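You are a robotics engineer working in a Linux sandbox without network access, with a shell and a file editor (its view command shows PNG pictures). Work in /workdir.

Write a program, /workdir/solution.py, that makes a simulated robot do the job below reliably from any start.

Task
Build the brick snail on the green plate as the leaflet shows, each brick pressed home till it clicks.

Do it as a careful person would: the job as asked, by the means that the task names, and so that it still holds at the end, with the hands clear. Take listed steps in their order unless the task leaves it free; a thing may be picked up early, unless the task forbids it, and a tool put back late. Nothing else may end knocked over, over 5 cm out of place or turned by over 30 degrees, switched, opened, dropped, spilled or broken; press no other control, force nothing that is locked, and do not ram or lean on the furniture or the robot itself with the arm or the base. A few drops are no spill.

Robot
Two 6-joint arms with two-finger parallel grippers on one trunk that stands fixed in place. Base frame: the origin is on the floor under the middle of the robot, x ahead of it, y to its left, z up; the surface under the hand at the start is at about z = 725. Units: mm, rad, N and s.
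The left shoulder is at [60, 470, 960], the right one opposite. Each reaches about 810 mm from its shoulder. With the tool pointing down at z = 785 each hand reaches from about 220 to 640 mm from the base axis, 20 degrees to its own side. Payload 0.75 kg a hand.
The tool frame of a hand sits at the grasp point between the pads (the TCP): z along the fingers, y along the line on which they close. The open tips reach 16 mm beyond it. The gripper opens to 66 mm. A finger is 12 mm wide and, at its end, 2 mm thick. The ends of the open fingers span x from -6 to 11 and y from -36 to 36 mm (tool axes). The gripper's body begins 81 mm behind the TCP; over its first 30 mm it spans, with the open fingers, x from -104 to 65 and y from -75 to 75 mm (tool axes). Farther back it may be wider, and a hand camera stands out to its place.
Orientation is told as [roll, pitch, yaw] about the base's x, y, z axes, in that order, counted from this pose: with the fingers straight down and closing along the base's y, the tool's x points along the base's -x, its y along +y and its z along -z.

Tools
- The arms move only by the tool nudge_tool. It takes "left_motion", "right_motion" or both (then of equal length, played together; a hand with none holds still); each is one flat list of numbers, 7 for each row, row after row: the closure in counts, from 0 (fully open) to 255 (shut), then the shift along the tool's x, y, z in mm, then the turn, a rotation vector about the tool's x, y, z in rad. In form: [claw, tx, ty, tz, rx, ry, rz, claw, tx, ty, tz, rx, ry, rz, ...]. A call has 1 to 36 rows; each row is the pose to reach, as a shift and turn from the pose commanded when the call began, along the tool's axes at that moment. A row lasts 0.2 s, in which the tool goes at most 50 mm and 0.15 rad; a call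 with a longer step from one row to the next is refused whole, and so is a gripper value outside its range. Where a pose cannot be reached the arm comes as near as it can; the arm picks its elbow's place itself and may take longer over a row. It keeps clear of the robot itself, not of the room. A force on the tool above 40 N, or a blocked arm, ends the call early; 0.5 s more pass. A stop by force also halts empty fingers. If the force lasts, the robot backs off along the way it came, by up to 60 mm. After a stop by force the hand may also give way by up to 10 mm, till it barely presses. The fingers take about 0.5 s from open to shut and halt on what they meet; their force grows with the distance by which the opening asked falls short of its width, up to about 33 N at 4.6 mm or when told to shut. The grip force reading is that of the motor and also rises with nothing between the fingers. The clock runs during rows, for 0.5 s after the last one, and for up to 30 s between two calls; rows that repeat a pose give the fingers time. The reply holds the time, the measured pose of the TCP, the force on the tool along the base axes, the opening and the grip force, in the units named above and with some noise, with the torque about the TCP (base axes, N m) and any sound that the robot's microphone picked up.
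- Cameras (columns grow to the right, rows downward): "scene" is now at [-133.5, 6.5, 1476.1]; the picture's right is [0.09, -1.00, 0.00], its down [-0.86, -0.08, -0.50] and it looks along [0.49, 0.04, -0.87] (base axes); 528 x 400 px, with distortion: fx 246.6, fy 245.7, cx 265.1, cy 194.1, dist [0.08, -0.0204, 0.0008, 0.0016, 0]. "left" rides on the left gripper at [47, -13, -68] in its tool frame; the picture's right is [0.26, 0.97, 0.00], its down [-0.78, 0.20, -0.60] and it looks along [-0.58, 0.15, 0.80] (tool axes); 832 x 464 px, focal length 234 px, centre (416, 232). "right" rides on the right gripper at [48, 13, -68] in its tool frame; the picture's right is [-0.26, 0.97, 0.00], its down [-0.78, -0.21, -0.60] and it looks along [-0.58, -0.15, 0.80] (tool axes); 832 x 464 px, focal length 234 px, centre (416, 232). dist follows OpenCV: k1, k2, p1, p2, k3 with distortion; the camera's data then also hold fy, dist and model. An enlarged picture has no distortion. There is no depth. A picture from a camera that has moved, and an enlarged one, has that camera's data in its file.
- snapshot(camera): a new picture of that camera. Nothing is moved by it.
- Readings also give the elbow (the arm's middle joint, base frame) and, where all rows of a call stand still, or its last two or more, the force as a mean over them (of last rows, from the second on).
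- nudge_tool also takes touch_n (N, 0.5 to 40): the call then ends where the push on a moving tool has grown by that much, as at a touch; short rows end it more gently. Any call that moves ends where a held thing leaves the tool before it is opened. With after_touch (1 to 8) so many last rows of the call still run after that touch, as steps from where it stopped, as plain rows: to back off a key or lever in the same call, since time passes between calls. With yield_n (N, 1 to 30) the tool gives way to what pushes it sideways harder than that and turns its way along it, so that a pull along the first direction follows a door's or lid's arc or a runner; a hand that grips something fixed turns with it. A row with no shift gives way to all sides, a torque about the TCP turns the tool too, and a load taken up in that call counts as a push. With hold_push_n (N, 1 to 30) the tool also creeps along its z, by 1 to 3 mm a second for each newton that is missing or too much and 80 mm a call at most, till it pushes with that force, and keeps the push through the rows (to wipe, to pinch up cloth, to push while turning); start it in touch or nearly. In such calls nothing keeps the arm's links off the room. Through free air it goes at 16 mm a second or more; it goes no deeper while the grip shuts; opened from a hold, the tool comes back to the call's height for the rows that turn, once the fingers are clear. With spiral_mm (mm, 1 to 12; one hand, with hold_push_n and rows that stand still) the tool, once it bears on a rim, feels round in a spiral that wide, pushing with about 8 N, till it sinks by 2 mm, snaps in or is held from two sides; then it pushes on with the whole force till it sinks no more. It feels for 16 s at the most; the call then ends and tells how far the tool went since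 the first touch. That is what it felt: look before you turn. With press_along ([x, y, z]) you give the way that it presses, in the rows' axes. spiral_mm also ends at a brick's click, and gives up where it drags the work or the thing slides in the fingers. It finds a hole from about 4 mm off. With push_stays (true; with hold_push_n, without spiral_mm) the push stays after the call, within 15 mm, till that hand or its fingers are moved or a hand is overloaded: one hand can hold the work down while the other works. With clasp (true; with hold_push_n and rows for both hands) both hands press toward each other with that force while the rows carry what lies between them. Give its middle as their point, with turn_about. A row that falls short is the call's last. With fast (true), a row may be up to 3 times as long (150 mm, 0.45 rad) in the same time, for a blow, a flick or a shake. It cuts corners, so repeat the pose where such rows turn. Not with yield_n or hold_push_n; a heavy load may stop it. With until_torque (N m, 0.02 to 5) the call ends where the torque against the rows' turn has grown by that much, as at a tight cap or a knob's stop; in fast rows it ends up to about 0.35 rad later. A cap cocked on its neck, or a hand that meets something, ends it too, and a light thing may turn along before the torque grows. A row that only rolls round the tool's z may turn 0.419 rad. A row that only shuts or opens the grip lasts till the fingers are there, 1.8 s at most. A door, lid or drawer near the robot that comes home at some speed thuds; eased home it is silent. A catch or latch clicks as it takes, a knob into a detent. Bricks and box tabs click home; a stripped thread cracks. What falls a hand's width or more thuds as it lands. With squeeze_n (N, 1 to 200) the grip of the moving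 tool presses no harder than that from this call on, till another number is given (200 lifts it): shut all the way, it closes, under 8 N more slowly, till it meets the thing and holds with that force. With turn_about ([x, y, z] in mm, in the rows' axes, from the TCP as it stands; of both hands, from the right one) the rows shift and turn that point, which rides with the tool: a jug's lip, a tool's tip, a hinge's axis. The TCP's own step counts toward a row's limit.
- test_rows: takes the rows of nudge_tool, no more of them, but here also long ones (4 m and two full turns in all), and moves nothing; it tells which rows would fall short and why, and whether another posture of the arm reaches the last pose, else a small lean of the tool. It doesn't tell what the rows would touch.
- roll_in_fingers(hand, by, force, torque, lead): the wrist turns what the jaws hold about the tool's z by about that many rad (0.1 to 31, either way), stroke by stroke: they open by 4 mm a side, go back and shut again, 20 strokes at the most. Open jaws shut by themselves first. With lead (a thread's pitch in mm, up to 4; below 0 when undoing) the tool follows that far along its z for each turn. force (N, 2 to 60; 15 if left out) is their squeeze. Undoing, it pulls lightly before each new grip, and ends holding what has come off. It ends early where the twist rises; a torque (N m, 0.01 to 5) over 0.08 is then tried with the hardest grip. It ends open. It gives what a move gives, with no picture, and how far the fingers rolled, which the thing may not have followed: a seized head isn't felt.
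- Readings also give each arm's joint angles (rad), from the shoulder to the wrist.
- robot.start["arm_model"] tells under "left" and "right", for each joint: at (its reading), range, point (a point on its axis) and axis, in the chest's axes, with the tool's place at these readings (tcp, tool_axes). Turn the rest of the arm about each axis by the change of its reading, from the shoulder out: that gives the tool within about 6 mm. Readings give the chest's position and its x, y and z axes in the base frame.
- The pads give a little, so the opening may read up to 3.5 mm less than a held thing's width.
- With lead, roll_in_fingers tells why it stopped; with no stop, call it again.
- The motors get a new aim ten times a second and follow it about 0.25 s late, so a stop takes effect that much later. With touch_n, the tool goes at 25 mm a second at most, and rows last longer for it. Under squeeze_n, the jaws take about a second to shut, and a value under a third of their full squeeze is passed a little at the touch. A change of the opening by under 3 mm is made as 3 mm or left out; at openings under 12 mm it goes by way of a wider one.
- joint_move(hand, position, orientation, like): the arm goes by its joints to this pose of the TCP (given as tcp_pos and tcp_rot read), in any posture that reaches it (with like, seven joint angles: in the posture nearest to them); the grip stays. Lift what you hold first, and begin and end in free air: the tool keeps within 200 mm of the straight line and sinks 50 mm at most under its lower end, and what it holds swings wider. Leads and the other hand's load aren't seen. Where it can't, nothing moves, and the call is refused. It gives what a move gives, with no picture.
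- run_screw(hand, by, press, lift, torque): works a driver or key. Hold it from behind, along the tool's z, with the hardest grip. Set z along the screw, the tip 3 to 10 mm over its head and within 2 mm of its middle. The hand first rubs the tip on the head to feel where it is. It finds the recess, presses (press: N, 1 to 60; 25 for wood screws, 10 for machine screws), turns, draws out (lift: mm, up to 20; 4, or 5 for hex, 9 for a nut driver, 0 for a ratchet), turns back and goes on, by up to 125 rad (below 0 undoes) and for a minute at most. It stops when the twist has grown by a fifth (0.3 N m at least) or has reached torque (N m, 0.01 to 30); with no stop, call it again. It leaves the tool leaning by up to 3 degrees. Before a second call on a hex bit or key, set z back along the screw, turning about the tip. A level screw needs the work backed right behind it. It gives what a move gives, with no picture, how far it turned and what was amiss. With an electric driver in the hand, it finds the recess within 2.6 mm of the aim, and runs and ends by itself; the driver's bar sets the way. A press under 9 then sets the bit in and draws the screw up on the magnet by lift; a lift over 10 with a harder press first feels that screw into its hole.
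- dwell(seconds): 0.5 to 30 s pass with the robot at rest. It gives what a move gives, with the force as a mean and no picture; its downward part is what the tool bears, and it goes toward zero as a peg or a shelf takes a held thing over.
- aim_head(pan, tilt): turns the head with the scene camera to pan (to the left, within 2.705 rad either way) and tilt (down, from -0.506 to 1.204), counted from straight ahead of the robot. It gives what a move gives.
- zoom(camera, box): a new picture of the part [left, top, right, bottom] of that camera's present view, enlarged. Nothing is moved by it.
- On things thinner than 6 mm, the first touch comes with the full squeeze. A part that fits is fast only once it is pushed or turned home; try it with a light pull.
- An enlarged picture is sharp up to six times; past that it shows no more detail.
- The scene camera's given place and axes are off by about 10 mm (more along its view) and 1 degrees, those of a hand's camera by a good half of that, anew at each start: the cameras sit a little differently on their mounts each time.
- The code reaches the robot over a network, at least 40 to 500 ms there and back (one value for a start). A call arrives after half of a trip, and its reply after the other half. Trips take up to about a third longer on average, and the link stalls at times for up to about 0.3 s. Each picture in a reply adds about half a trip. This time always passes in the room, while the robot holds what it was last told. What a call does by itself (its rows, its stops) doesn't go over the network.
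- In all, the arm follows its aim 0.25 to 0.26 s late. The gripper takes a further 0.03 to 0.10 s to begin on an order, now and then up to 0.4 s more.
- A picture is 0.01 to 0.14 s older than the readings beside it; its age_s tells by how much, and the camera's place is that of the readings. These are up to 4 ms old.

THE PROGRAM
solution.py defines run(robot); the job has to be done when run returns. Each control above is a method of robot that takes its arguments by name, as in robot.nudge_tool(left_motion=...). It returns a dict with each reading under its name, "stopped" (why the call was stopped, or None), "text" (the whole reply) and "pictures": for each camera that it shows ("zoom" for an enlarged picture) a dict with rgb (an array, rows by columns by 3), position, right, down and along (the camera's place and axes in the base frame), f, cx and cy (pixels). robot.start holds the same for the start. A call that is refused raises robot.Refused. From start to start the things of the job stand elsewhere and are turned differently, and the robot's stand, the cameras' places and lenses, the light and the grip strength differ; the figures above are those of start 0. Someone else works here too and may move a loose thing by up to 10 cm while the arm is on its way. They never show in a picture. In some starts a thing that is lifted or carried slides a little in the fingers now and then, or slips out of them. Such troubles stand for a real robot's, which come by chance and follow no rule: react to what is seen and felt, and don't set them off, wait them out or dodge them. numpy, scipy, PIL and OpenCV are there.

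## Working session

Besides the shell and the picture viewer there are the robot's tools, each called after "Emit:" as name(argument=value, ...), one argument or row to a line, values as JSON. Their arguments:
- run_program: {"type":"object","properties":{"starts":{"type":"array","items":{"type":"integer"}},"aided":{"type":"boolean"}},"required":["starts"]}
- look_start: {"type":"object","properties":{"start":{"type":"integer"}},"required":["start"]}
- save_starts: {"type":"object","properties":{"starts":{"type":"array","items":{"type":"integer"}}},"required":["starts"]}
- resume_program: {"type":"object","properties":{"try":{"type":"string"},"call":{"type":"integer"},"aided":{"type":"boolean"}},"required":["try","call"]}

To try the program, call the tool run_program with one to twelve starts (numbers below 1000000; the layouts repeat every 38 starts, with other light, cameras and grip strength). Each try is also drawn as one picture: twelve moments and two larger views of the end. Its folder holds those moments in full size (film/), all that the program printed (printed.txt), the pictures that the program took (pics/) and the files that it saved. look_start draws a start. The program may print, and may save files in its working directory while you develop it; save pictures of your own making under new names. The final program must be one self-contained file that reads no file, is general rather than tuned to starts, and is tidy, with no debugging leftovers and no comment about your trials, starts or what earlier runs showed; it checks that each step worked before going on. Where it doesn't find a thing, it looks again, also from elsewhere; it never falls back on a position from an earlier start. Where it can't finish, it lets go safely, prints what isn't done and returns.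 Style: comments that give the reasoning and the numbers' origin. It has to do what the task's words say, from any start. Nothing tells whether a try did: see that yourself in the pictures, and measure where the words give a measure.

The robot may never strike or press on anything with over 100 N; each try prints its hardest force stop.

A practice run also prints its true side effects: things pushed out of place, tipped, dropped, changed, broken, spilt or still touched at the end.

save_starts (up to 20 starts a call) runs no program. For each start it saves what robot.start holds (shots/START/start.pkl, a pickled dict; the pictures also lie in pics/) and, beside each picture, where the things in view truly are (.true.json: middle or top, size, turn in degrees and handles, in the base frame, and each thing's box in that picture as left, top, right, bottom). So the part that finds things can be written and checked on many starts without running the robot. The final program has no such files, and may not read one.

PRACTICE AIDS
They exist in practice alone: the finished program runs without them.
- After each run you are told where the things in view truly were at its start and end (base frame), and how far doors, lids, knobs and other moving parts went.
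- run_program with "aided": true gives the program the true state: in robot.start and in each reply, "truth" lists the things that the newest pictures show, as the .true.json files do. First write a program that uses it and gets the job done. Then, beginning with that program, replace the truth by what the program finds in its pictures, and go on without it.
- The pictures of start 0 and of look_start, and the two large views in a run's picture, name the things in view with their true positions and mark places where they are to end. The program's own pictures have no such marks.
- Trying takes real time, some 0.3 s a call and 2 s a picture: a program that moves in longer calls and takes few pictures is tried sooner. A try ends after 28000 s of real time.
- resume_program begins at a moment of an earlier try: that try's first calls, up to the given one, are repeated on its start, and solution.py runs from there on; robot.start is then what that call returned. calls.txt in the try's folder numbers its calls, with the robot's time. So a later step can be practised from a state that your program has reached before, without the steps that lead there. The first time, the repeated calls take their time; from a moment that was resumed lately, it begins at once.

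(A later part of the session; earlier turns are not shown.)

```bash
cd /workdir && sed -n 1,290p src/d_builder.py
```

```text
# ---------------------------------------------------------------- choosing how to move a brick

# One leg of a brick's way: the tool's pose at the pick, how the brick then sits in the hand, and the spot where it is
# set down for another leg (None if it goes to its seat).
Leg = namedtuple('Leg', 'cost arm brick grasp held spot')
PITCHES, ROLLS = np.radians([0, 12, -12, 24, -24]), np.radians([0, 10, -10, 18, -18])
LEAN_COST = 18.0                             # for each rad: a lean of 12 degrees is as bad as the end of the reach
PLAY = 11.0                                  # the fingers open this much wider than a brick, to fit between neighbours
SURE = 0.57                                  # true bricks score 0.6 to 0.9 in find_bricks, shadows and floor less


def grasp_of(kind, turn, pitch=0.0, roll=0.0):
    """The tool's pose in a brick's frame. The tips hold its upper half, which keeps them above the trays' rims."""
    tips = (1.2 if kind == 'tile' else 9.0) + 4.8 * abs(np.sin(pitch))
    return at(z=tips, yaw=turn) @ frame(FINGERS_DOWN @ rot([0, pitch, 0]) @ rot([roll, 0, 0])) @ at(z=-TIP)


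def pick_turns(kind):
    return np.arange(0, 2 * np.pi - 0.01, dict(slope=np.pi, round=np.pi / 4).get(kind, TURN_OF_SYMMETRY[kind]))


def seat_turns(kind, turn):
    """The fingers go down on both sides of the snail's wall; for an eye, before and behind it, clear of the other."""
    return [turn] if kind == 'slope' else np.array([0, np.pi]) + (np.pi / 2 if kind == 'round' else 0)


def hand_points(opening):
    """Points on the fingers, the camera and the gripper's body (tool axes), from the measures given for them."""
    fingers = [(x * across, side * (opening / 2 + y), z) for x in (-1, 1) for side in (-1, 1)
               for across, y, z in ((5, 1, TIP), (9, 7, 4), (14, 15, -14), (26, 28, -42))]
    camera = product((30, 65), (-30, 0, 30), [-50])
    body = product(np.linspace(-104, 65, 7), np.linspace(-75, 75, 6), [-81])
    return np.array([*fingers, *camera, *body])


def crowding(T, kind, things):
    """How deep (mm) the open hand at T would reach into the things [(shape, pose)], with 3 mm to spare."""
    P, depth = apply(T, hand_points(2 * SHAPES[kind].half[1] + PLAY)), 0.0
    for shape, pose in things:
        if np.linalg.norm(pose[:2, 3] - T[:2, 3]) < 150:
            under = pose[2, 3] + shape.top + STUD_H - P[:, 2]
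            depth = max(depth, 3 + np.minimum(under, -outside(pose, shape.half, P)).max())
    return depth


# ---------------------------------------------------------------- the job

TABLE_AREA = (170, -620), (720, 620)         # all of the table that the arms can reach
TOUCH = STUD_H + 0.9                         # the last height over the seat at which a brick is still steered


class Builder:
    def __init__(self, robot):
        self.rig = Rig(robot)
        self.arms = self.rig.arms
        self.parts = alone('plate')          # the snail so far, in the plate's frame
        self.plate, self.bricks, self.room, self.scene_error = None, [], {}, np.zeros(3)

    # ---- getting about

    def snail(self):
        return [(shape, self.plate @ A) for shape, A in self.parts]

    def lifted(self, T):
        """The tool's pose, raised if need be till a held brick, 26 mm under the TCP, is well above everything."""
        tops = [TRAY_FLOOR + BRICK_H]
        if self.plate is not None:                               # the snail counts in full from 50 mm off
            tops += [pose[2, 3] + shape.top - max(outside(pose, shape.half, T[:3, 3]) - 50, 0) for shape, pose in self.snail()]
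        return raised(T, max(max(tops) + 50 - T[2, 3], 0))

    def travel(self, arm, goal, climb=True):
        """Straight up, across above the loose bricks and the snail, and straight down to the goal."""
        self.make_way(arm)
        start = self.lifted(arm.pose)
        arm.go(*[start, *map(self.lifted, arm.line(start, goal))] * int(climb), goal)

    def make_way(self, arm):
        for other in self.arms:
            if other is not arm:
                self.park(other)

    def park(self, arm):
        """Out to the arm's own side, where it hides nothing from the scene camera and is in nobody's way."""
        if not arm.parked:
            arm.go(raised(arm.pose, max(870 - arm.pose[2, 3], 0)), pointing_down([300, arm.shoulder[1], 1000], 0))
            arm.parked = True

    # ---- finding things

    def survey(self):
        """Find the plate, the loose bricks and the free room with the scene camera."""
        for arm in self.arms:
            self.park(arm)
        self.rig.call('aim_head', pan=0.0, tilt=0.95)
        whole, views = self.rig.picture('scene'), []
        for y in (320, 0, -320):                                 # three enlargements span the table
            middle, half = whole.project(apply(inv(whole.pose), [410, y, TABLE])), 0.33 * whole.f * whole.size / whole.size[0]
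            views.append(self.rig.picture('scene', np.r_[middle - half, middle + half]))
        balance = table_balance(np.vstack([view.rgb for view in views]))
        for view in views:
            view.pose, view.balance = at(*-self.scene_error) @ view.pose, balance
        plate = find_plate(Overhead(views, *TABLE_AREA, TABLE + PLATE_H), self.parts, self.plate)
        if plate is None:
            raise Trouble("the plate isn't to be seen")
        self.plate = level(plate, TABLE)
        for view in views:                                       # the plate's size tells the camera's true height
            view.pose = raised(view.pose, TABLE - plate[2, 3])
            self.hide_snail(view)
        above = Overhead(views, *TABLE_AREA, TRAY_RIM - 5)
        self.bricks = find_bricks(above, KINDS_OF, self.plate)
        self.room = {TABLE: above.room('wood'), TRAY_FLOOR: above.room('pale') - 10}       # less a tray's rim

    def hide_snail(self, view, margin=1.5):
        view.blockers = view.blockers + [(shape, inv(view.pose) @ pose, margin) for shape, pose in self.snail()[1:]]

    def calibrate(self):
        """Each hand looks at its fingers and at the plate. That ties both arms and the scene camera together."""
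        for arm in self.arms:
            out = self.plate[:3, 3] - arm.shoulder
            distance, back = np.hypot(*out[:2]), WRIST + 140
            lean = np.arcsin(np.clip((distance - 530) / back, 0, 0.7))          # from afar it points at the plate
            self.travel(arm, self.plate @ at(yaw=bearing(out) - bearing(self.plate[:, 0]))
                        @ frame(FINGERS_DOWN @ rot([0, -lean, 0])) @ at(z=WRIST - back))
            view = arm.look()
            arm.balance = table_balance(view.rgb)
            mount, score = find_mount(view, arm.stated_mount, arm.width)
            if score < 0.6:
                raise Trouble(f"the {arm.name} camera doesn't make out its fingers")
            arm.mount = mount
            self.find_snail_again(arm, arm.look())

        def errors(x):                                           # the plate's place, and each arm's offsets
            plate, rows = self.plate @ at(x[0], x[1], 0, x[2]), [x[:3] / [20, 20, 0.02]]
            for arm, offset in zip(self.arms, x[3:].reshape(2, 6)):
                q, Y = arm.sights[-1]
                rows += [untwist(inv(plate) @ arm.fk(q + offset) @ Y) / [2, 2, 1.5, 0.005, 0.005, 0.01], offset / USUAL_OFFSET]
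            return np.concatenate(rows)

        x = least_squares(errors, np.zeros(15), x_scale=[10, 10] + [0.02] * 13).x
        if np.hypot(*x[:2]) > 50 or np.abs(errors(x)).max() > 4:
            raise Trouble('the plate was moved while the hands looked at it')
        self.arms[0].offset, self.arms[1].offset = x[3:].reshape(2, 6)
        self.scene_error -= self.plate[:3, :3] @ [x[0], x[1], 0]

    def find_snail_again(self, arm, view):
        """The plate's pose from a wide view. It may have been moved by 100 mm."""
        X = inv(view.pose) @ level(self.plate, TABLE)
        found = find_snail(view, self.parts, X, 40, np.radians([-5, 0, 5]))
        if found.score < 0.6:
            found = best_of([found, find_snail(view, self.parts, X, 130, np.radians(np.arange(-44, 45, 4)))])
        if found.score < 0.55:
            raise Trouble("the hand's camera doesn't find the plate")
        arm.learn(found.X)
        view.pose = arm.pose @ arm.mount
        return view.pose @ found.X

    def look_round(self, view, colour):
        """Put what a hand's view shows of one colour in the place of what was known there."""
        self.hide_snail(view)
        centre = view.pose[:2, 3].round()
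        above = Overhead([view], centre - 260, centre + 260, TRAY_RIM)
        for new in find_bricks(above, [colour], self.plate):
            if new.score > SURE:
                self.bricks = [b for b in self.bricks if np.linalg.norm(b.pose[:2, 3] - new.pose[:2, 3]) > 14 or b.colour != colour] + [new]

    def scout(self, kind, colour):
        """Look for a brick with the hands' cameras, also back toward the platform, which hides a strip of table."""
        for arm in self.arms:
            side = np.sign(arm.shoulder[1])
            for x, y, yaw in ((330, 330, 2.2), (330, 120, 1.5), (420, 300, 0)):
                self.travel(arm, pointing_down([x, side * y, TABLE + 170], -side * yaw))
                self.look_round(arm.look(), colour)
                if any(b[:2] == (kind, colour) and b.score > SURE for b in self.bricks):
                    return

    def forget(self, brick):
        self.bricks = [b for b in self.bricks if b is not brick]

    # ---- planning

    def picks(self, brick, rolls=ROLLS):
        """Ways to take a brick as (cost, arm, turn, pitch, roll). A lean gains reach, but is worse to press with."""
        things = self.snail() + [(SHAPES[b.kind], b.pose) for b in self.bricks if b is not brick]
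        for arm, turn, pitch, roll in product(self.arms, pick_turns(brick.kind), PITCHES, rolls):
            T = brick.pose @ grasp_of(brick.kind, turn, pitch, roll)
            cost = arm.strain(T) + LEAN_COST * abs(pitch) + (6 + 20 * abs(roll) if roll else 0)
            if cost < np.inf:
                yield cost + crowding(T, brick.kind, things) / 2, arm, turn, pitch, roll

    def seatings(self, arm, kind, seat, turn, pitch):
        """Ways to set a brick on its seat as (cost, its pose in the hand)."""
        grasps = [grasp_of(kind, t, pitch) for t in seat_turns(kind, turn)]
        return [(2 * arm.strain(level(self.plate, TABLE) @ seat @ G), inv(G)) for G in grasps]

    def direct_legs(self, brick, seat, rolls=ROLLS):
        for cost, arm, turn, pitch, roll in self.picks(brick, rolls):
            for more, held in self.seatings(arm, brick.kind, seat, turn, pitch):
                yield Leg(cost + more, arm, brick, grasp_of(brick.kind, turn, pitch, roll), held, None)

    def spots(self, kind, near):
        """A few free places for a brick, as (x, y, z), those with the least near(place) first."""
        need, places = np.linalg.norm(SHAPES[kind].half) + 22, []
        for (z, room), x, y in product(self.room.items(), range(275, 560, 15), range(-450, 451, 15)):
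            p, spare = np.array([x, y, z]), room[y - TABLE_AREA[0][1], x - TABLE_AREA[0][0]] - need
            if spare > -12 and all(np.linalg.norm(b.pose[:3, 3] - p) > need + SHAPES[b.kind].half[0] for b in self.bricks):
                places.append((near(p) + max(-spare, 0) / 2, p))
        chosen = []
        for _, p in sorted(places, key=lambda place: place[0]):
            if len(chosen) < 4 and all(np.linalg.norm(p - other) > 40 for other in chosen):
                chosen.append(p)
        return chosen

    def relay_legs(self, brick, seat):
        """First legs to a spot that both arms reach, from where the brick can go on to its seat."""
        picks = sorted(self.picks(brick), key=lambda pick: pick[0])[:30]
        shared = self.spots(brick.kind, lambda p: sum(arm.strain(pointing_down(p + TIP * UP, 0)) for arm in self.arms)
                            if abs(p[1]) < 70 else 50 + abs(p[1]) / 10)
        for p, yaw in product(shared, np.arange(0, TURN_OF_SYMMETRY[brick.kind] - 0.01, np.pi / 4)):
            onward = min((leg.cost for leg in self.direct_legs(brick._replace(pose=at(*p, yaw)), seat, [0])), default=np.inf)
            for (cost, arm, turn, pitch, roll), spin in product(picks, np.arange(0, 2 * np.pi - 0.01, max(TURN_OF_SYMMETRY[brick.kind], np.pi / 4))):
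                spot, G = at(*p, yaw + spin), grasp_of(brick.kind, turn, pitch)
                cost += 7 + onward + arm.strain(spot @ G)         # a second pick is worth a fair lean
                if cost < np.inf:
                    cost += crowding(spot @ G, brick.kind, self.snail()) / 2
                yield Leg(cost, arm, brick, grasp_of(brick.kind, turn, pitch, roll), inv(G), spot)

    def plan(self, kind, colour, seat):
        """The best next leg for any brick of this kind, or None."""
        bricks = [b for b in self.bricks if b[:2] == (kind, colour)]
        bricks = [b for b in bricks if b.score > SURE] or bricks
        legs = [leg for b in bricks for leg in self.direct_legs(b, seat)]
        legs += [leg for b in bricks for leg in self.relay_legs(b, seat)]
        tested = set()
        for leg in sorted((leg for leg in legs if leg.cost < np.inf), key=lambda leg: leg.cost):
            T = leg.brick.pose @ leg.grasp
            if T.tobytes() not in tested:
                tested.add(T.tobytes())
                self.make_way(leg.arm)
                if leg.arm.clear_of_body(T):
                    return leg
        return None

    def choose_head(self):
        """The plate is the same from both ends, so the head goes where the arms have it easiest."""
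        def effort(turn):
            return sum(min(min(cost + LEAN_COST * abs(pitch), 100) for arm, t, pitch in product(self.arms, pick_turns(kind), PITCHES)
                           for cost, _ in self.seatings(arm, kind, at(yaw=turn) @ seat_pose(seat), t, pitch))
                       for kind, _, seats in STEPS for seat in seats)

        self.plate = self.plate @ at(yaw=min((0, np.pi), key=effort))

    # ---- taking a brick and putting it down

    def spy(self, arm, brick, view, reach):
        """The brick's pose from a view of it, or None if it is no longer there."""
        self.hide_snail(view)
        yaws = [0] if brick.kind == 'round' else np.radians(np.arange(-9, 10, 3))
        found = match_brick(view, brick.kind, brick.colour, brick.pose, reach, yaws)
        pose = view.pose @ found.X
        return level(pose, pose[2, 3]) if found.score > GOOD_FIT else None

    def fetch(self, leg):
        """Take the leg's brick. False if it isn't where it was; what the hand saw is then noted instead."""
        arm, brick = leg.arm, leg.brick
        self.forget(brick)
        arm.grip(OPEN)
        self.travel(arm, raised(brick.pose @ leg.grasp, 75))
        view = arm.look()
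        pose = self.spy(arm, brick, view, 28)
        if pose is not None:
            arm.grip(2 * SHAPES[brick.kind].half[1] + PLAY)
            arm.go(raised(pose @ leg.grasp, 28))
            pose = self.spy(arm, brick._replace(pose=pose), arm.look(apply(pose, [0, 0, 12]), 55), 8)
        if pose is None:
            arm.grip(OPEN)
            arm.go(raised(brick.pose @ leg.grasp, 140))
            self.look_round(arm.look(), brick.colour)
            return False
        goal = pose @ leg.grasp
        arm.go(raised(goal, 14), step=15)
        for h in (6, 0, 0, 0):
            miss = apply(raised(goal, h), [0, 0, TIP]) - apply(arm.pose, [0, 0, TIP])
            if np.hypot(*miss[:2]) > 1.8 or abs(miss[2]) > (1 if brick.kind == 'tile' else 2):
                arm.shift(miss)
        arm.grip(0)
        arm.load = Load(brick.kind, brick.colour, leg.held)
        if not arm.holds():
            raise Trouble(f'the fingers closed to {arm.width} mm')
        arm.go(raised(arm.pose, 30), step=15)
        self.feel(arm, arm.look(apply(arm.pose @ leg.held, [0, 0, 10]), 45))
```

```bash
cd /workdir && sed -n 290,545p src/d_builder.py; cat dev/harness.py; cat dev/mk.sh; cat dev/off.py; cat dev/show.py
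```

```text
        self.feel(arm, arm.look(apply(arm.pose @ leg.held, [0, 0, 10]), 45))
        return True

    def feel(self, arm, view):
        """Find the held brick in a view. Between the pads it can only slide along x and z and turn about y."""
        kind, colour, pose = arm.load
        parts, X, sigma = alone(kind), inv(arm.mount) @ pose, np.array([3, 3, 3, 0.05, 0.05, 0.05])
        best = fit(view, parts, X, sigma, (1, 0.7, 0.5, 0.3, 0.25))
        if best.score < 0.62:
            for z, pitch in product((0, 4, -3), (0, 0.15, -0.15)):
                start = inv(arm.mount) @ at(z=TIP) @ frame(rot([0, pitch, 0]), (0, 0, z - TIP)) @ pose
                for rough in search(view, parts, start, 9, [0], colour):
                    best = max(best, fit(view, parts, rough.X, sigma, (1.5, 1, 0.7, 0.5, 0.3, 0.25)), key=lambda f: f.score)
        if best.score < GOOD_FIT:
            raise Trouble("the held brick can't be made out")
        arm.load = Load(kind, colour, arm.mount @ best.X)
        return best.X

    def lower(self, arm, most):
        """Down in short steps till the tool lags 4 mm behind them, which is about 6 N; False if it meets nothing."""
        z = arm.pose[2, 3]
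        for down in np.arange(2.5, most + 5, 2.5):
            arm.shift([0, 0, -2.5])
            if arm.pose[2, 3] - (z - down) > 4:
                return True
        return False

    def let_go(self, arm):
        arm.load = None
        arm.grip(min(arm.width + PLAY + 2, OPEN))
        arm.go(raised(arm.pose, 35), step=12)

    def put_down(self, arm, spot):
        self.travel(arm, raised(spot, 25) @ inv(arm.load.pose))
        self.feel(arm, arm.look(apply(arm.pose @ arm.load.pose, [0, 0, 10]), 45))
        arm.go(raised(spot, 12) @ inv(arm.load.pose), step=10)
        arm.shift([0, 0, spot[2, 3] + 2 - (arm.pose @ arm.load.pose)[2, 3]])
        if not self.lower(arm, 10):
            raise Trouble('the brick meets no table')
        pose = arm.pose @ arm.load.pose
        self.bricks.append(Brick(arm.load.kind, arm.load.colour, level(pose, spot[2, 3]), 1.0))
        self.let_go(arm)

    # ---- setting a brick on the snail

    def approach(self, arm, seat):
        """Bring the held brick over the plate, and find that from where the camera sees one of its edges."""
        plate = level(self.plate, TABLE)
        goal = raised(plate @ seat, 45) @ inv(arm.load.pose)
        eye = inv(plate) @ goal @ frame(p=arm.mount[:3, 3])
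        back = eye[:2, 0] / np.linalg.norm(eye[:2, 0])           # the picture ends 8 degrees behind the fingers' way
        foot = eye[:2, 3] - eye[:2, 2] * eye[2, 3] / eye[2, 2]
        self.travel(arm, at(*plate[:2, :2] @ back * max(np.abs(back) @ SHAPES['plate'].half - back @ foot, 0)) @ self.lifted(goal))
        view = arm.look()
        self.mask_load(arm, view)
        self.plate = self.find_snail_again(arm, view)

    def mask_load(self, arm, view):
        fingers = view.blockers
        self.hide_snail(view)
        view.blockers = fingers + [(SHAPES[arm.load.kind], self.feel(arm, view), 2.5)]

    def sight(self, arm, seat):
        """Fit the held brick and the snail to one picture. False if the snail isn't where it was."""
        view = arm.look(apply(self.plate @ seat, [0, 0, 10]), 50 if arm.load.kind == 'round' else 80)
        self.mask_load(arm, view)
        return self.follow_snail(view)

    def follow_snail(self, view):
        found = fit(view, self.parts, inv(view.pose) @ self.plate, [4, 4, 4, 0.03, 0.03, 0.03], (2.5, 2, 1.5, 1, 0.7, 0.5, 0.3, 0.3))
        if found.score > 0.5:
            self.plate = view.pose @ found.X
        return found.score > 0.5

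    def misfit(self, arm, seat):
        """The held brick's shift and turn from its seat, in the seat's axes."""
        d = untwist(inv(self.plate @ seat) @ arm.pose @ arm.load.pose)
        return d * [1, 1, 1, 1, 1, arm.load.kind != 'round']

    def slant(self, arm, seat):
        """How far the way down to the seat leans, in mm along the seat's x and y for each mm of height.

        A joint that has to reverse first stands still for 2 to 20 mm of command. So the brick comes in on a slant
        that keeps every joint turning one way, even with corrections added, and from the side that has no neighbour."""
        here = self.plate @ seat
        q = arm.ik(here @ inv(arm.load.pose), arm.q + arm.offset)
        rates = np.linalg.inv(arm.chain(q)[1])[[0, 1, 2, 4], :3] @ here[:3, :3]
        shape, options = SHAPES[arm.load.kind], [0.45 * np.array([np.cos(a), np.sin(a)]) for a in np.arange(0, 6.28, np.pi / 12)]
        for other, A in self.parts[1:]:
            way = apply(inv(seat), A[:3, 3])
            if way[2] > -1 and (np.abs(way[:2]) < shape.half + other.half + 5).all():
                options = [s for s in options if s @ way[:2] < -0.15 * np.linalg.norm(way[:2])]
        return max(options, key=lambda s: (np.abs(rates @ [*s, 1]) / np.linalg.norm(rates[:, :2], axis=1)).min())

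    def land(self, arm, seat):
        """One go at bringing the brick down onto its studs, which catch it from about 1 mm off.

        The joints read in steps of 0.1 degrees, nearly 1 mm at the tool, so every step is steered by a picture."""
        slant, shape = self.slant(arm, seat), SHAPES[arm.load.kind]

        def goal(h):
            return self.plate @ seat @ at(*slant * max(h - TOUCH, 0), h, self.spin(arm, seat)) @ inv(arm.load.pose)

        def step(h):
            arm.shift((goal(h) @ arm.load.pose - arm.pose @ arm.load.pose)[:3, 3])
            return self.sight(arm, seat)

        def off():
            d = self.misfit(arm, seat)
            return np.hypot(*d[:2]) + 0.5 * abs(d[5]) * (shape.half[0] - 8)

        self.travel(arm, goal(36), climb=self.misfit(arm, seat)[2] > 30)
        for again in (True, True, False):                        # all turning is done up here
            arm.go(goal(24), step=6)
            if not self.sight(arm, seat):
                return None
            d = self.misfit(arm, seat)
            if not again or np.hypot(*d[3:5]) < 0.014 and abs(d[5]) * shape.half[0] < 0.4:
                break
            arm.go(goal(36), step=15)
        if not all(step(h) for h in (15, 10, 7.3, TOUCH)):
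            return None
        for _ in range(2):
            if off() > 0.5 and not step(min(self.misfit(arm, seat)[2], TOUCH) - 0.2):
                return None
        if off() > 0.75:
            return False
        arm.shift((self.plate @ seat)[:3, 2] * (2.8 - self.misfit(arm, seat)[2]))
        arm.push(arm.force + 5, (self.plate @ seat)[:3, 3])
        return not self.sight(arm, seat) or off() < (1.2 if arm.load.kind == 'round' else 0.85)

    def spin(self, arm, seat):
        """A round brick has no turn of its own, so the hand's is kept square to the seat."""
        if arm.load.kind != 'round':
            return 0.0
        across = (inv(arm.load.pose))[:3, 1]
        return wrap(2 * -bearing(across)) / 2

    def press(self, arm, point):
        """Press harder step by step till it clicks, then ease off. The robot stops a move at 40 N."""
        clicks = self.rig.clicks
        for force in (20, 26, 31, 35, 38, 45):
            arm.push(force, point)
            if self.rig.clicks > clicks:
                break
        for _ in range(3):
            if arm.force > 6:
                arm.push(3, point)
        return self.rig.clicks > clicks

    def place(self, arm, seat):
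        """Set the held brick on its seat, press it and let go. True if it clicked."""
        landed = None
        try:
            for _ in range(10):
                if landed is None:
                    self.approach(arm, seat)
                landed = self.land(arm, seat)
                if landed:
                    return self.press(arm, (self.plate @ seat)[:3, 3])
                arm.go(raised(arm.pose, 10), step=6)
            raise Trouble("the brick doesn't find its studs")
        finally:                                                 # on its studs it would take the snail along
            if arm.load and self.misfit(arm, seat)[2] < TOUCH + 1:
                self.let_go(arm)

    def inspect(self, arm, kind, colour, seat):
        """With the hand clear above a seat: the shift and turn of the brick there, or None if there is none."""
        arm.grip(OPEN)
        view = arm.look(apply(self.plate @ seat, [0, 0, 10]), 60 if kind == 'round' else 80)
        fingers = view.blockers
        view.blockers = fingers + [(SHAPES[kind], inv(view.pose) @ self.plate @ seat, 4)]
        if not self.follow_snail(view):
            self.plate = self.find_snail_again(arm, view)
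        view.blockers = fingers
        self.hide_snail(view, -0.3)
        X = inv(view.pose) @ self.plate @ seat
        found = best_of(fit(view, alone(kind), X @ at(z=z), [0.3, 0.3, 3, 0.03, 0.03, 0.01], (1, 0.7, 0.5, 0.3, 0.25)) for z in (0, 3))
        return untwist(inv(X) @ found.X) if found.score > GOOD_FIT else None

    def press_again(self, arm, kind, seat):
        """Press a brick that sits on its studs with the shut fingertips. True if it clicked."""
        shape = SHAPES[kind]
        top = self.plate @ seat @ at(shape.studs[:, 0].mean() if len(shape.studs) else 0, 0, shape.top + (STUD_H if kind == 'round' else 0))
        goal = frame(arm.pose[:3, :3], top[:3, 3]) @ at(z=-TIP)
        arm.grip(0)
        arm.go(raised(goal, 18), step=10)
        for h in (11, 6):
            arm.shift((raised(goal, h) - arm.pose)[:3, 3])
        clicked = self.lower(arm, 10) and self.press(arm, top[:3, 3])
        arm.go(raised(arm.pose, 25), step=12)
        return clicked

    def add(self, kind, colour, seat):
        for _ in range(6):
            leg = self.plan(kind, colour, seat)
            if leg is None:
                self.scout(kind, colour)
                leg = self.plan(kind, colour, seat)
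            if leg is None:
                raise Trouble(f'no {colour} {kind} brick is to be had')
            if not self.fetch(leg):
                continue
            if leg.spot is not None:
                self.put_down(leg.arm, leg.spot)
                continue
            clicked = self.place(leg.arm, seat)
            for _ in range(3):
                d = self.inspect(leg.arm, kind, colour, seat)
                if clicked or d is None:
                    break
                clicked = self.press_again(leg.arm, kind, seat)
            if d is None and not clicked:
                raise Trouble("the brick isn't on its seat")
            self.parts.append((SHAPES[kind], seat))
            print(f'{colour} {kind}:', 'clicked' if clicked else 'NO CLICK')
            return
        raise Trouble(f"the {colour} {kind} brick doesn't get to the plate")

    def clear_up(self):
        for arm in self.arms:
            if arm.load and arm.holds():
                spots = self.spots(arm.load.kind, lambda p: arm.strain(pointing_down(p + TIP * UP, 0)) + np.linalg.norm(p - arm.pose[:3, 3]) / 50)
                self.put_down(arm, at(*spots[0], bearing((arm.pose @ arm.load.pose)[:, 0])))
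            elif not arm.parked:
                self.let_go(arm)
            arm.grip(OPEN)
        self.survey()

    def build(self):
        self.survey()
        self.calibrate()
        self.survey()
        self.choose_head()
        for kind, colour, seats in STEPS:
            for seat in seats:
                for _ in range(4):
                    try:
                        self.add(kind, colour, seat_pose(seat))
                        break
                    except Trouble as trouble:
                        print(f'{colour} {kind}: {trouble}')
                        self.clear_up()
                else:
                    print(f'Not done: {colour} {kind}')
                    return
        print('The snail is built.')


def run(robot):
    builder = Builder(robot)
    builder.build()
    for arm in builder.arms:
        builder.park(arm)
"""Development wrapper: logs calls, pictures and fits."""
import pickle, time, traceback, sys, cv2, numpy as np
import snail as S
np.set_printoptions(suppress=True,linewidth=200,precision=2)
D=np.array([1,1,1,57.3,57.3,57.3])
def f6(T): return np.round(S.untwist(T)*D,1)
class G: n=0; clock=0; truth=None; log=[]; t0=time.time(); pics=0; view=None
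def say(*a): print('[%d %.0fs]'%(G.n,G.clock),*a)
def wrap(cls,name,after=None,before=None):
    old=getattr(cls,name)
    def new(self,*a,**k):
        if before: before(self,*a,**k)
        r=old(self,*a,**k)
        if after: after(self,r,*a,**k)
        return r
    setattr(cls,name,new)
def draw(view,parts,X,img=None,col=(0,255,255)):
    img=view.rgb.copy() if img is None else img
    e=S.visible(view,parts,X)
    for u in view.project(S.apply(X,e[:,:3])): cv2.circle(img,(int(u[0]*16),int(u[1]*16)),8,col,-1,cv2.LINE_AA,4)
    return img
def after_call(rig,r,control,**k):
    G.n+=1; G.clock=r.get('clock',G.clock)
    if r.get('truth'): G.truth=r['truth']
    extra=[l for l in r['text'].split('\n') if not l.startswith(('left_','right_','chest','head pan','clock','left joints','right joints')) and 'times; it has' not in l and not l.startswith('stops so far')]
    if control=='nudge_tool' and extra: say('TEXT',extra)
    if control=='test_rows' and 'short' in r['text']: say('TEST',r['text'][:110])
    G.log.append(dict(n=G.n,control=control,args=k,r={a:b for a,b in r.items() if a!='pictures'}))
wrap(S.Rig,'call',after_call)
def after_look(arm,v,*a,**k):
    G.view=v; G.log.append(dict(n=G.n,control='look',arm=arm.name,pose=v.pose.copy(),f=v.f,centre=v.centre,mount=arm.mount,width=arm.width,balance=arm.balance,load=arm.load and tuple(arm.load),png=cv2.imencode('.jpg',v.rgb[...,::-1],[1,97])[1]))
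wrap(S.Arm,'look',after_look)
def after_play(arm,r,*a,**k): G.log.append(dict(n=G.n,control='state',arm=arm.name,q=arm.q,cmd=arm.cmd,pose=arm.pose,force=arm.force))
wrap(S.Arm,'play',after_play)
oldfit=S.fit
class Last: fits=[]
def fit(view,parts,X,*a,**k):
    r=oldfit(view,parts,X,*a,**k); Last.fits.append((parts,r)); del Last.fits[:-60]; return r
S.fit=fit
def best(test): return max([r.score for p,r in Last.fits if test(p)],default=0)
def clear(*a,**k): Last.fits.clear()
def after_sight(b,r,arm,seat):
    G.seat=seat; G.b=b; G.log.append(dict(n=G.n,control='sight',rel=b.misfit(arm,seat),plate=b.plate,seat=seat,kind=arm.load.kind))
    say('  sight %.2f %.2f'%(best(lambda p:p is not b.parts),best(lambda p:p is b.parts)),'REL',np.round(b.misfit(arm,seat)*D,2),'F',arm.force,'plate',f6(b.plate),'H',f6(arm.load.pose@S.frame(S.FINGERS_DOWN))[:3])
wrap(S.Builder,'sight',after_sight,clear); wrap(S.Builder,'approach',after_sight,clear)
wrap(S.Builder,'inspect',lambda b,r,*a: say('  inspect %.2f %.2f'%(best(lambda p:p is not b.parts),best(lambda p:p is b.parts)),None if r is None else r*D),clear)
wrap(S.Builder,'land',lambda b,r,*a: say('  LANDED',r))
G.seat=None
def after_shift(arm,r,*a,**k):
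    G.log.append(dict(n=G.n,control='shift',way=np.array(a[0]),seat=None if G.seat is None else G.b.plate@G.seat))
wrap(S.Arm,'shift',after_shift)
def after_push(arm,r,force,point):
    say('     push %.0f'%force,np.round(G.b.misfit(arm,G.seat)*D,2) if arm.load else arm.pose[:3,3],arm.force,arm.width)
wrap(S.Arm,'push',after_push)
def after_plan(b,leg,kind,colour,seat):
    G.seat=None
    if leg is None: say('PLAN none',kind,colour,[(x.kind,x.colour,x.pose[:3,3].round().tolist(),round(x.score,2)) for x in b.bricks if x.colour==colour]); return
    T=leg.brick.pose@leg.grasp; l,y=S.lean_and_yaw(T)
    say('PLAN',kind,colour,leg.arm.name,'cost %.1f'%leg.cost,'at',leg.brick.pose[:3,3].round(),'lean',np.degrees(l[:2]).round(),'yaw %.0f'%np.degrees(y),'spot',None if leg.spot is None else f6(leg.spot),'real %.0f'%(time.time()-G.t0))
wrap(S.Builder,'plan',after_plan)
def after_spy(b,r,arm,brick,view,reach): say('  spy %.2f'%best(lambda p:True),None if r is None else f6(S.inv(brick.pose)@r))
wrap(S.Builder,'spy',after_spy,clear)
def after_fetch(b,r,leg): say('  fetched',r,leg.arm.width,'%.2f'%best(lambda p:True),f6(S.inv(leg.held)@leg.arm.load.pose) if r else '')
wrap(S.Builder,'fetch',after_fetch)
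def after_survey(b,r): say('SURVEY',f6(b.plate),[(x.kind[:2]+x.colour[0],*x.pose[:3,3].round().astype(int).tolist(),round(x.score,2)) for x in b.bricks])
wrap(S.Builder,'survey',after_survey)
wrap(S.Builder,'calibrate',lambda b,r: say('CALIB',b.scene_error,[(f6(S.inv(a.stated_mount)@a.mount),np.degrees(a.offset).round(1)) for a in b.arms]))
wrap(S.Builder,'slant',lambda b,r,*a: say('  slant',r))
def run(robot):
    try: S.run(robot)
    except Exception: traceback.print_exc(file=sys.stdout)
    say('END real %.0f'%(time.time()-G.t0))
    pickle.dump(G.log,open('log.pkl','wb')); print(' '*2100)
cd /workdir/src; python3 - <<'PY'
import glob
open('/workdir/dev/snail.py','w').write('\n\n'.join(open(f).read() for f in sorted(glob.glob('[a-z]_*.py'))))
PY
import pickle,numpy as np,cv2
import snail as S
from snail import *
from sheet import sheet
np.set_printoptions(suppress=True,linewidth=200,precision=2)
D=np.array([1,1,1,57.3,57.3,57.3])
def f6(T): return np.round(untwist(T)*D,2)
_c={}
def load(run):
    if run not in _c: _c[run]=pickle.load(open(f'/workdir/runs/{run}/log.pkl','rb'))
    return _c[run]
def view_of(run,n):
    e=min((e for e in load(run) if e['control']=='look'),key=lambda e:abs(e['n']-n))
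    T=e['pose']; v=View(dict(rgb=np.ascontiguousarray(cv2.imdecode(e['png'],1)[...,::-1]),f=e['f'],cx=e['centre'][0]+.5,cy=e['centre'][1]+.5,right=T[:3,0],down=T[:3,1],along=T[:3,2],position=T[:3,3]))
    v.balance=e['balance']; v.blockers=[(FINGER_BULK[s],inv(e['mount'])@at(y=s*e['width']/2),1.5) for s in (1,-1)]
    return v,e
ALL=[(k,seat_pose(s)) for k,_,ss in STEPS for s in ss]
def parts_upto(n): return alone('plate')+[(SHAPES[k],A) for k,A in ALL[:n]]
def draw(view,parts,X,img=None,col=(0,255,255),k=1):
    img=cv2.resize(view.rgb,None,fx=k,fy=k,interpolation=cv2.INTER_CUBIC) if img is None else img
    e=visible(view,parts,X)
    for u in (view.project(apply(X,e[:,:3]))+.5)*k-.5: cv2.circle(img,(int(u[0]*16),int(u[1]*16)),14,col,-1,cv2.LINE_AA,4)
    return img
"""show.py run n1 n2 ... [crop=x0,y0,x1,y1] [cols=2] [w=1400]"""
import pickle,sys,numpy as np,cv2
from sheet import sheet
opt=dict(a.split('=') for a in sys.argv[1:] if '=' in a); ims=[]; L=None
for a in sys.argv[1:]:
    if '=' in a: continue
    if 'start' in a: L=[e for e in pickle.load(open(f'/workdir/runs/{a}/log.pkl','rb')) if e['control']=='look']; continue
    e=min(L,key=lambda e:abs(e['n']-int(a))); im=cv2.imdecode(e['png'],1)[...,::-1]
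    if 'gamma' in opt: im=(255*(im/255.)**float(opt['gamma'])).astype(np.uint8)
    if 'crop' in opt: x0,y0,x1,y1=map(int,opt['crop'].split(',')); im=im[y0:y1,x0:x1]
    im=np.ascontiguousarray(im); cv2.putText(im,str(e['n']),(5,18),0,0.6,(0,255,255),2); ims.append(im)
sheet(ims,int(opt.get('cols',2)),'/workdir/pics/show.png',int(opt.get('w',1300)))
```

Emit:
run_program(
  starts=[0,1,3,5,8,12],
  aided=true,
)

```text
start 0: the program ran to its end; ended at 24 s after 10 calls; force stops 0; side effects: none; picture: runs/012_start0/film.png
truly, at the start (base frame, mm): green base plate middle [343.0, -115.0, 730.0], turned -167.0 degrees; yellow two-by-four brick middle [226.0, -302.0, 742.0], turned -80.0 degrees; yellow two-by-four brick middle [267.0, 310.0, 737.0], turned 5.0 degrees; red two-by-four brick middle [356.0, 299.0, 737.0], turned 178.0 degrees; orange two-by-two sloped brick middle [291.0, -343.0, 742.0], turned -83.0 degrees; orange two-by-two sloped brick middle [402.0, 117.0, 742.0], turned -90.0 degrees; red two-by-two building tile middle [285.0, -277.0, 733.0], turned -82.0 degrees; yellow two-by-two brick middle [334.0, 114.0, 742.0], turned 96.0 degrees; yellow two-by-two brick middle [235.0, -381.0, 742.0], turned 97.0 degrees; black round brick middle [382.0, 206.0, 742.0], turned -92.0 degrees; black round brick middle [417.0, 202.0, 742.0], turned 36.0 degrees; white brick tray middle [345.0, 147.0, 732.0], turned -88.0 degrees; grey brick tray middle [300.0, -315.0, 732.0], turned -83.0 degrees; brick snail leaflet middle [707.0, -209.0, 858.0], turned -86.0 degrees
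truly, at the end (base frame, mm): green base plate middle [343.0, -115.0, 730.0], turned -167.0 degrees; yellow two-by-four brick middle [226.0, -302.0, 742.0], turned -80.0 degrees; yellow two-by-four brick middle [267.0, 310.0, 737.0], turned 5.0 degrees; red two-by-four brick middle [356.0, 299.0, 737.0], turned 178.0 degrees; orange two-by-two sloped brick middle [291.0, -343.0, 742.0], turned -83.0 degrees; orange two-by-two sloped brick middle [402.0, 117.0, 742.0], turned -90.0 degrees; red two-by-two building tile middle [285.0, -277.0, 733.0], turned -82.0 degrees; yellow two-by-two brick middle [334.0, 114.0, 742.0], turned 96.0 degrees; yellow two-by-two brick middle [235.0, -381.0, 742.0], turned 97.0 degrees; black round brick middle [382.0, 206.0, 742.0], turned -92.0 degrees; black round brick middle [417.0, 202.0, 742.0], turned 36.0 degrees; grey brick tray middle [300.0, -315.0, 732.0], turned -83.0 degrees
/dev/harness.py", line 13, in new
    r=old(self,*a,**k)
  File "/workdir/dev/snail.py", line 906, in calibrate
    self.find_snail_again(arm, arm.look())
    ~~~~~~~~~~~~~~~~~~~~~^^^^^^^^^^^^^^^^^
  File "/workdir/dev/snail.py", line 928, in find_snail_again
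    raise Trouble("the hand's camera doesn't find the plate")
snail.Trouble: the hand's camera doesn't find the plate
[10 23s] END real 63

start 1: the program ran to its end; ended at 989 s after 589 calls; force stops 2, the hardest at 44 N; side effects: none; picture: runs/012_start1/film.png
truly, at the start (base frame, mm): green base plate middle [312.0, -26.0, 730.0], turned -24.0 degrees; yellow two-by-four brick middle [289.0, -239.0, 742.0], turned -90.0 degrees; yellow two-by-four brick middle [409.0, 371.0, 737.0], turned -45.0 degrees; red two-by-four brick middle [311.0, 379.0, 737.0], turned -23.0 degrees; orange two-by-two sloped brick middle [346.0, -292.0, 742.0], turned -93.0 degrees; orange two-by-two sloped brick middle [482.0, 285.0, 737.0], turned -42.0 degrees; red two-by-two building tile middle [352.0, -225.0, 733.0], turned -92.0 degrees; yellow two-by-two brick middle [301.0, 177.0, 742.0], turned 92.0 degrees; yellow two-by-two brick middle [284.0, -319.0, 742.0], turned 87.0 degrees; black round brick middle [283.0, 220.0, 742.0], turned -149.0 degrees; black round brick middle [250.0, 356.0, 737.0], turned -140.0 degrees; white brick tray middle [314.0, 209.0, 732.0], turned -92.0 degrees; grey brick tray middle [360.0, -265.0, 732.0], turned -93.0 degrees; brick snail leaflet middle [716.0, -72.0, 858.0], turned -86.0 degrees
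truly, at the end (base frame, mm): green base plate middle [311.0, -23.0, 730.0], turned -26.0 degrees; yellow two-by-four brick middle [339.0, -37.0, 743.0], turned -26.0 degrees; yellow two-by-four brick middle [282.0, -9.0, 743.0], turned -26.0 degrees; red two-by-four brick middle [339.0, -37.0, 762.0], turned -26.0 degrees; orange two-by-two sloped brick middle [339.0, -37.0, 782.0], turned -26.0 degrees; orange two-by-two sloped brick middle [311.0, -23.0, 782.0], turned 154.0 degrees; red two-by-two building tile middle [325.0, -30.0, 792.0], turned 154.0 degrees; yellow two-by-two brick middle [267.0, -2.0, 782.0], turned 64.0 degrees; yellow two-by-two brick middle [267.0, -2.0, 762.0], turned -26.0 degrees; black round brick middle [263.0, 9.0, 801.0], turned 94.0 degrees; black round brick middle [256.0, -6.0, 801.0], turned 103.0 degrees; grey brick tray middle [360.0, -265.0, 732.0], turned -93.0 degrees; white brick tray middle [314.0, 209.0, 732.0], turned -92.0 degrees
']
[573 962s]      push 45 [268.54 -14.84 829.77] 1.5 0.0
[576 965s]   inspect 0.70 0.69 [0.09 0.01 0.29 0.1  0.12 0.  ]
[584 978s] TEXT ['heard: click']
[584 978s]      push 20 [265.56  -7.94 829.51] 10.9 0.0
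[585 980s]      push 3 [265.56  -8.03 829.51] 4.4 0.0
[588 983s]   inspect 0.74 0.67 [ 0.09 -0.03  0.22  0.56  0.67 -0.  ]
black round: clicked
The snail is built.
[589 988s] END real 1765

start 3: the program ran to its end; ended at 22 s after 10 calls; force stops 0; side effects: none; picture: runs/012_start3/film.png
truly, at the start (base frame, mm): green base plate middle [404.0, 14.0, 730.0], turned 154.0 degrees; yellow two-by-four brick middle [317.0, -196.0, 742.0], turned -85.0 degrees; yellow two-by-four brick middle [428.0, 313.0, 742.0], turned 10.0 degrees; red two-by-four brick middle [324.0, 421.0, 737.0], turned -17.0 degrees; orange two-by-two sloped brick middle [379.0, -243.0, 742.0], turned -88.0 degrees; orange two-by-two sloped brick middle [451.0, 211.0, 742.0], turned -96.0 degrees; red two-by-two building tile middle [379.0, -176.0, 733.0], turned -87.0 degrees; yellow two-by-two brick middle [382.0, 216.0, 742.0], turned 89.0 degrees; yellow two-by-two brick middle [319.0, -276.0, 742.0], turned 92.0 degrees; black round brick middle [485.0, 288.0, 742.0], turned -140.0 degrees; black round brick middle [348.0, 310.0, 742.0], turned 8.0 degrees; grey brick tray middle [390.0, -216.0, 732.0], turned -88.0 degrees; white brick tray middle [396.0, 248.0, 732.0], turned -95.0 degrees; brick snail leaflet middle [749.0, 29.0, 858.0], turned -83.0 degrees
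truly, at the end (base frame, mm): green base plate middle [404.0, 14.0, 730.0], turned 154.0 degrees; yellow two-by-four brick middle [317.0, -196.0, 742.0], turned -85.0 degrees; yellow two-by-four brick middle [428.0, 313.0, 742.0], turned 10.0 degrees; red two-by-four brick middle [324.0, 421.0, 737.0], turned -17.0 degrees; orange two-by-two sloped brick middle [379.0, -243.0, 742.0], turned -88.0 degrees; orange two-by-two sloped brick middle [451.0, 211.0, 742.0], turned -96.0 degrees; red two-by-two building tile middle [379.0, -176.0, 733.0], turned -87.0 degrees; yellow two-by-two brick middle [382.0, 216.0, 742.0], turned 89.0 degrees; yellow two-by-two brick middle [319.0, -276.0, 742.0], turned 92.0 degrees; black round brick middle [485.0, 288.0, 742.0], turned -140.0 degrees; black round brick middle [348.0, 310.0, 742.0], turned 8.0 degrees; white brick tray middle [396.0, 248.0, 732.0], turned -95.0 degrees; grey brick tray middle [390.0, -216.0, 732.0], turned -88.0 degrees; brick snail leaflet middle [749.0, 29.0, 858.0], turned -83.0 degrees
/dev/harness.py", line 13, in new
    r=old(self,*a,**k)
  File "/workdir/dev/snail.py", line 906, in calibrate
    self.find_snail_again(arm, arm.look())
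    ~~~~~~~~~~~~~~~~~~~~~^^^^^^^^^^^^^^^^^
  File "/workdir/dev/snail.py", line 928, in find_snail_again
    raise Trouble("the hand's camera doesn't find the plate")
snail.Trouble: the hand's camera doesn't find the plate
[10 21s] END real 46

start 5: the program ran to its end; ended at 520 s after 494 calls; force stops 2, the hardest at 54 N; side effects: none; picture: runs/012_start5/film.png
truly, at the start (base frame, mm): green base plate middle [429.0, -43.0, 730.0], turned -15.0 degrees; yellow two-by-four brick middle [293.0, -219.0, 742.0], turned -101.0 degrees; yellow two-by-four brick middle [392.0, 272.0, 742.0], turned -88.0 degrees; red two-by-four brick middle [322.0, 394.0, 737.0], turned 49.0 degrees; orange two-by-two sloped brick middle [338.0, -282.0, 742.0], turned -105.0 degrees; orange two-by-two sloped brick middle [543.0, 184.0, 737.0], turned 77.0 degrees; red two-by-two building tile middle [357.0, -218.0, 733.0], turned -103.0 degrees; yellow two-by-two brick middle [387.0, 191.0, 742.0], turned 93.0 degrees; yellow two-by-two brick middle [272.0, -297.0, 742.0], turned 75.0 degrees; black round brick middle [344.0, 237.0, 742.0], turned -88.0 degrees; black round brick middle [425.0, 372.0, 737.0], turned -99.0 degrees; grey brick tray middle [357.0, -259.0, 732.0], turned -105.0 degrees; white brick tray middle [398.0, 223.0, 732.0], turned -91.0 degrees
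truly, at the end (base frame, mm): green base plate middle [437.0, -37.0, 730.0], turned -13.0 degrees; yellow two-by-four brick middle [468.0, -44.0, 743.0], turned -13.0 degrees; yellow two-by-four brick middle [406.0, -29.0, 743.0], turned -13.0 degrees; red two-by-four brick middle [453.0, -40.0, 762.0], turned -13.0 degrees; orange two-by-two sloped brick middle [468.0, -44.0, 782.0], turned -13.0 degrees; orange two-by-two sloped brick middle [437.0, -37.0, 782.0], turned 167.0 degrees; red two-by-two building tile middle [453.0, -40.0, 792.0], turned -13.0 degrees; yellow two-by-two brick middle [390.0, -26.0, 781.0], turned 77.0 degrees; yellow two-by-two brick middle [390.0, -26.0, 762.0], turned 167.0 degrees; black round brick middle [381.0, -32.0, 801.0], turned 168.0 degrees; black round brick middle [384.0, -16.0, 801.0], turned 158.0 degrees; grey brick tray middle [357.0, -259.0, 732.0], turned -104.0 degrees; white brick tray middle [398.0, 223.0, 732.0], turned -91.0 degrees
5] 18.0 0.0
[487 511s]      push 26 [379.21 -30.57 829.23] 30.3 0.0
[488 512s] TEXT ['heard: click']
[488 512s]      push 31 [379.29 -29.46 828.87] 21.8 0.0
[489 513s]      push 3 [379.48 -29.37 829.07] 9.5 0.0
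[490 514s]      push 3 [379.69 -29.87 830.46] 0.8 0.0
[493 516s]   inspect 0.78 0.72 [-0.    0.01 -0.14 -0.35 -0.02 -0.  ]
black round: clicked
The snail is built.
[494 520s] END real 983

start 8: the program ran to its end; ended at 19 s after 10 calls; force stops 0; side effects: none; picture: runs/012_start8/film.png
truly, at the start (base frame, mm): green base plate middle [404.0, -129.0, 730.0], turned -96.0 degrees; yellow two-by-four brick middle [328.0, -343.0, 742.0], turned -87.0 degrees; yellow two-by-four brick middle [480.0, 153.0, 742.0], turned 99.0 degrees; red two-by-four brick middle [405.0, 280.0, 737.0], turned 134.0 degrees; orange two-by-two sloped brick middle [388.0, -392.0, 742.0], turned -90.0 degrees; orange two-by-two sloped brick middle [553.0, 77.0, 737.0], turned 7.0 degrees; red two-by-two building tile middle [390.0, -325.0, 733.0], turned -89.0 degrees; yellow two-by-two brick middle [389.0, 82.0, 742.0], turned 94.0 degrees; yellow two-by-two brick middle [327.0, -423.0, 742.0], turned 90.0 degrees; black round brick middle [273.0, 228.0, 737.0], turned -47.0 degrees; black round brick middle [315.0, 279.0, 737.0], turned 175.0 degrees; grey brick tray middle [400.0, -365.0, 732.0], turned -90.0 degrees; white brick tray middle [400.0, 115.0, 732.0], turned -90.0 degrees
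truly, at the end (base frame, mm): green base plate middle [404.0, -129.0, 730.0], turned -96.0 degrees; yellow two-by-four brick middle [328.0, -343.0, 742.0], turned -87.0 degrees; yellow two-by-four brick middle [480.0, 153.0, 742.0], turned 99.0 degrees; red two-by-four brick middle [405.0, 280.0, 737.0], turned 134.0 degrees; orange two-by-two sloped brick middle [388.0, -392.0, 742.0], turned -90.0 degrees; orange two-by-two sloped brick middle [553.0, 77.0, 737.0], turned 7.0 degrees; red two-by-two building tile middle [390.0, -325.0, 733.0], turned -89.0 degrees; yellow two-by-two brick middle [389.0, 82.0, 742.0], turned 94.0 degrees; yellow two-by-two brick middle [327.0, -423.0, 742.0], turned 90.0 degrees; black round brick middle [273.0, 228.0, 737.0], turned -47.0 degrees; white brick tray middle [400.0, 115.0, 732.0], turned -90.0 degrees; grey brick tray middle [400.0, -365.0, 732.0], turned -90.0 degrees; brick snail leaflet middle [741.0, -114.0, 858.0], turned -106.0 degrees
/dev/harness.py", line 13, in new
    r=old(self,*a,**k)
  File "/workdir/dev/snail.py", line 906, in calibrate
    self.find_snail_again(arm, arm.look())
    ~~~~~~~~~~~~~~~~~~~~~^^^^^^^^^^^^^^^^^
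  File "/workdir/dev/snail.py", line 928, in find_snail_again
    raise Trouble("the hand's camera doesn't find the plate")
snail.Trouble: the hand's camera doesn't find the plate
[10 19s] END real 41

start 12: the program ran to its end; ended at 921 s after 708 calls; force stops 1, the hardest at 40 N; side effects: none; picture: runs/012_start12/film.png
truly, at the start (base frame, mm): green base plate middle [452.0, -101.0, 730.0], turned -36.0 degrees; yellow two-by-four brick middle [303.0, -341.0, 742.0], turned -86.0 degrees; yellow two-by-four brick middle [353.0, 270.0, 737.0], turned -40.0 degrees; red two-by-four brick middle [458.0, 260.0, 737.0], turned -3.0 degrees; orange two-by-two sloped brick middle [363.0, -390.0, 742.0], turned -90.0 degrees; orange two-by-two sloped brick middle [461.0, 58.0, 742.0], turned 37.0 degrees; red two-by-two building tile middle [365.0, -323.0, 733.0], turned -88.0 degrees; yellow two-by-two brick middle [389.0, 82.0, 742.0], turned 94.0 degrees; yellow two-by-two brick middle [303.0, -421.0, 742.0], turned 90.0 degrees; black round brick middle [273.0, 121.0, 737.0], turned 72.0 degrees; black round brick middle [289.0, 266.0, 737.0], turned -101.0 degrees; grey brick tray middle [375.0, -363.0, 732.0], turned -90.0 degrees; white brick tray middle [400.0, 115.0, 732.0], turned -90.0 degrees; brick snail leaflet middle [705.0, -145.0, 858.0], turned -97.0 degrees
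truly, at the end (base frame, mm): green base plate middle [456.0, -97.0, 730.0], turned -35.0 degrees; yellow two-by-four brick middle [482.0, -115.0, 743.0], turned -35.0 degrees; yellow two-by-four brick middle [430.0, -78.0, 743.0], turned -35.0 degrees; red two-by-four brick middle [469.0, -106.0, 762.0], turned -35.0 degrees; orange two-by-two sloped brick middle [482.0, -115.0, 782.0], turned -35.0 degrees; orange two-by-two sloped brick middle [456.0, -96.0, 782.0], turned 145.0 degrees; red two-by-two building tile middle [469.0, -106.0, 792.0], turned 55.0 degrees; yellow two-by-two brick middle [417.0, -69.0, 781.0], turned -125.0 degrees; yellow two-by-two brick middle [417.0, -69.0, 762.0], turned -125.0 degrees; black round brick middle [415.0, -58.0, 801.0], turned 126.0 degrees; black round brick middle [405.0, -71.0, 801.0], turned -51.0 degrees; grey brick tray middle [375.0, -363.0, 732.0], turned -90.0 degrees
 plate [463.1 -96.3 725.    0.3   0.4 144.5] H [-1.4 -0.1 24.1]
[701 910s]   LANDED True
[702 911s] TEXT ['heard: click']
[702 911s]      push 20 [ 0.44  2.3   0.06 -1.04 -0.77  0.  ] 10.7 14.4
[703 912s]      push 3 [ 0.49  2.44  0.06 -1.04 -0.83  0.  ] 6.0 14.4
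[707 917s]   inspect 0.75 0.71 [ 0.03  0.07  0.17 -0.89 -0.5   0.  ]
black round: clicked
The snail is built.
[708 921s] END real 1642
```

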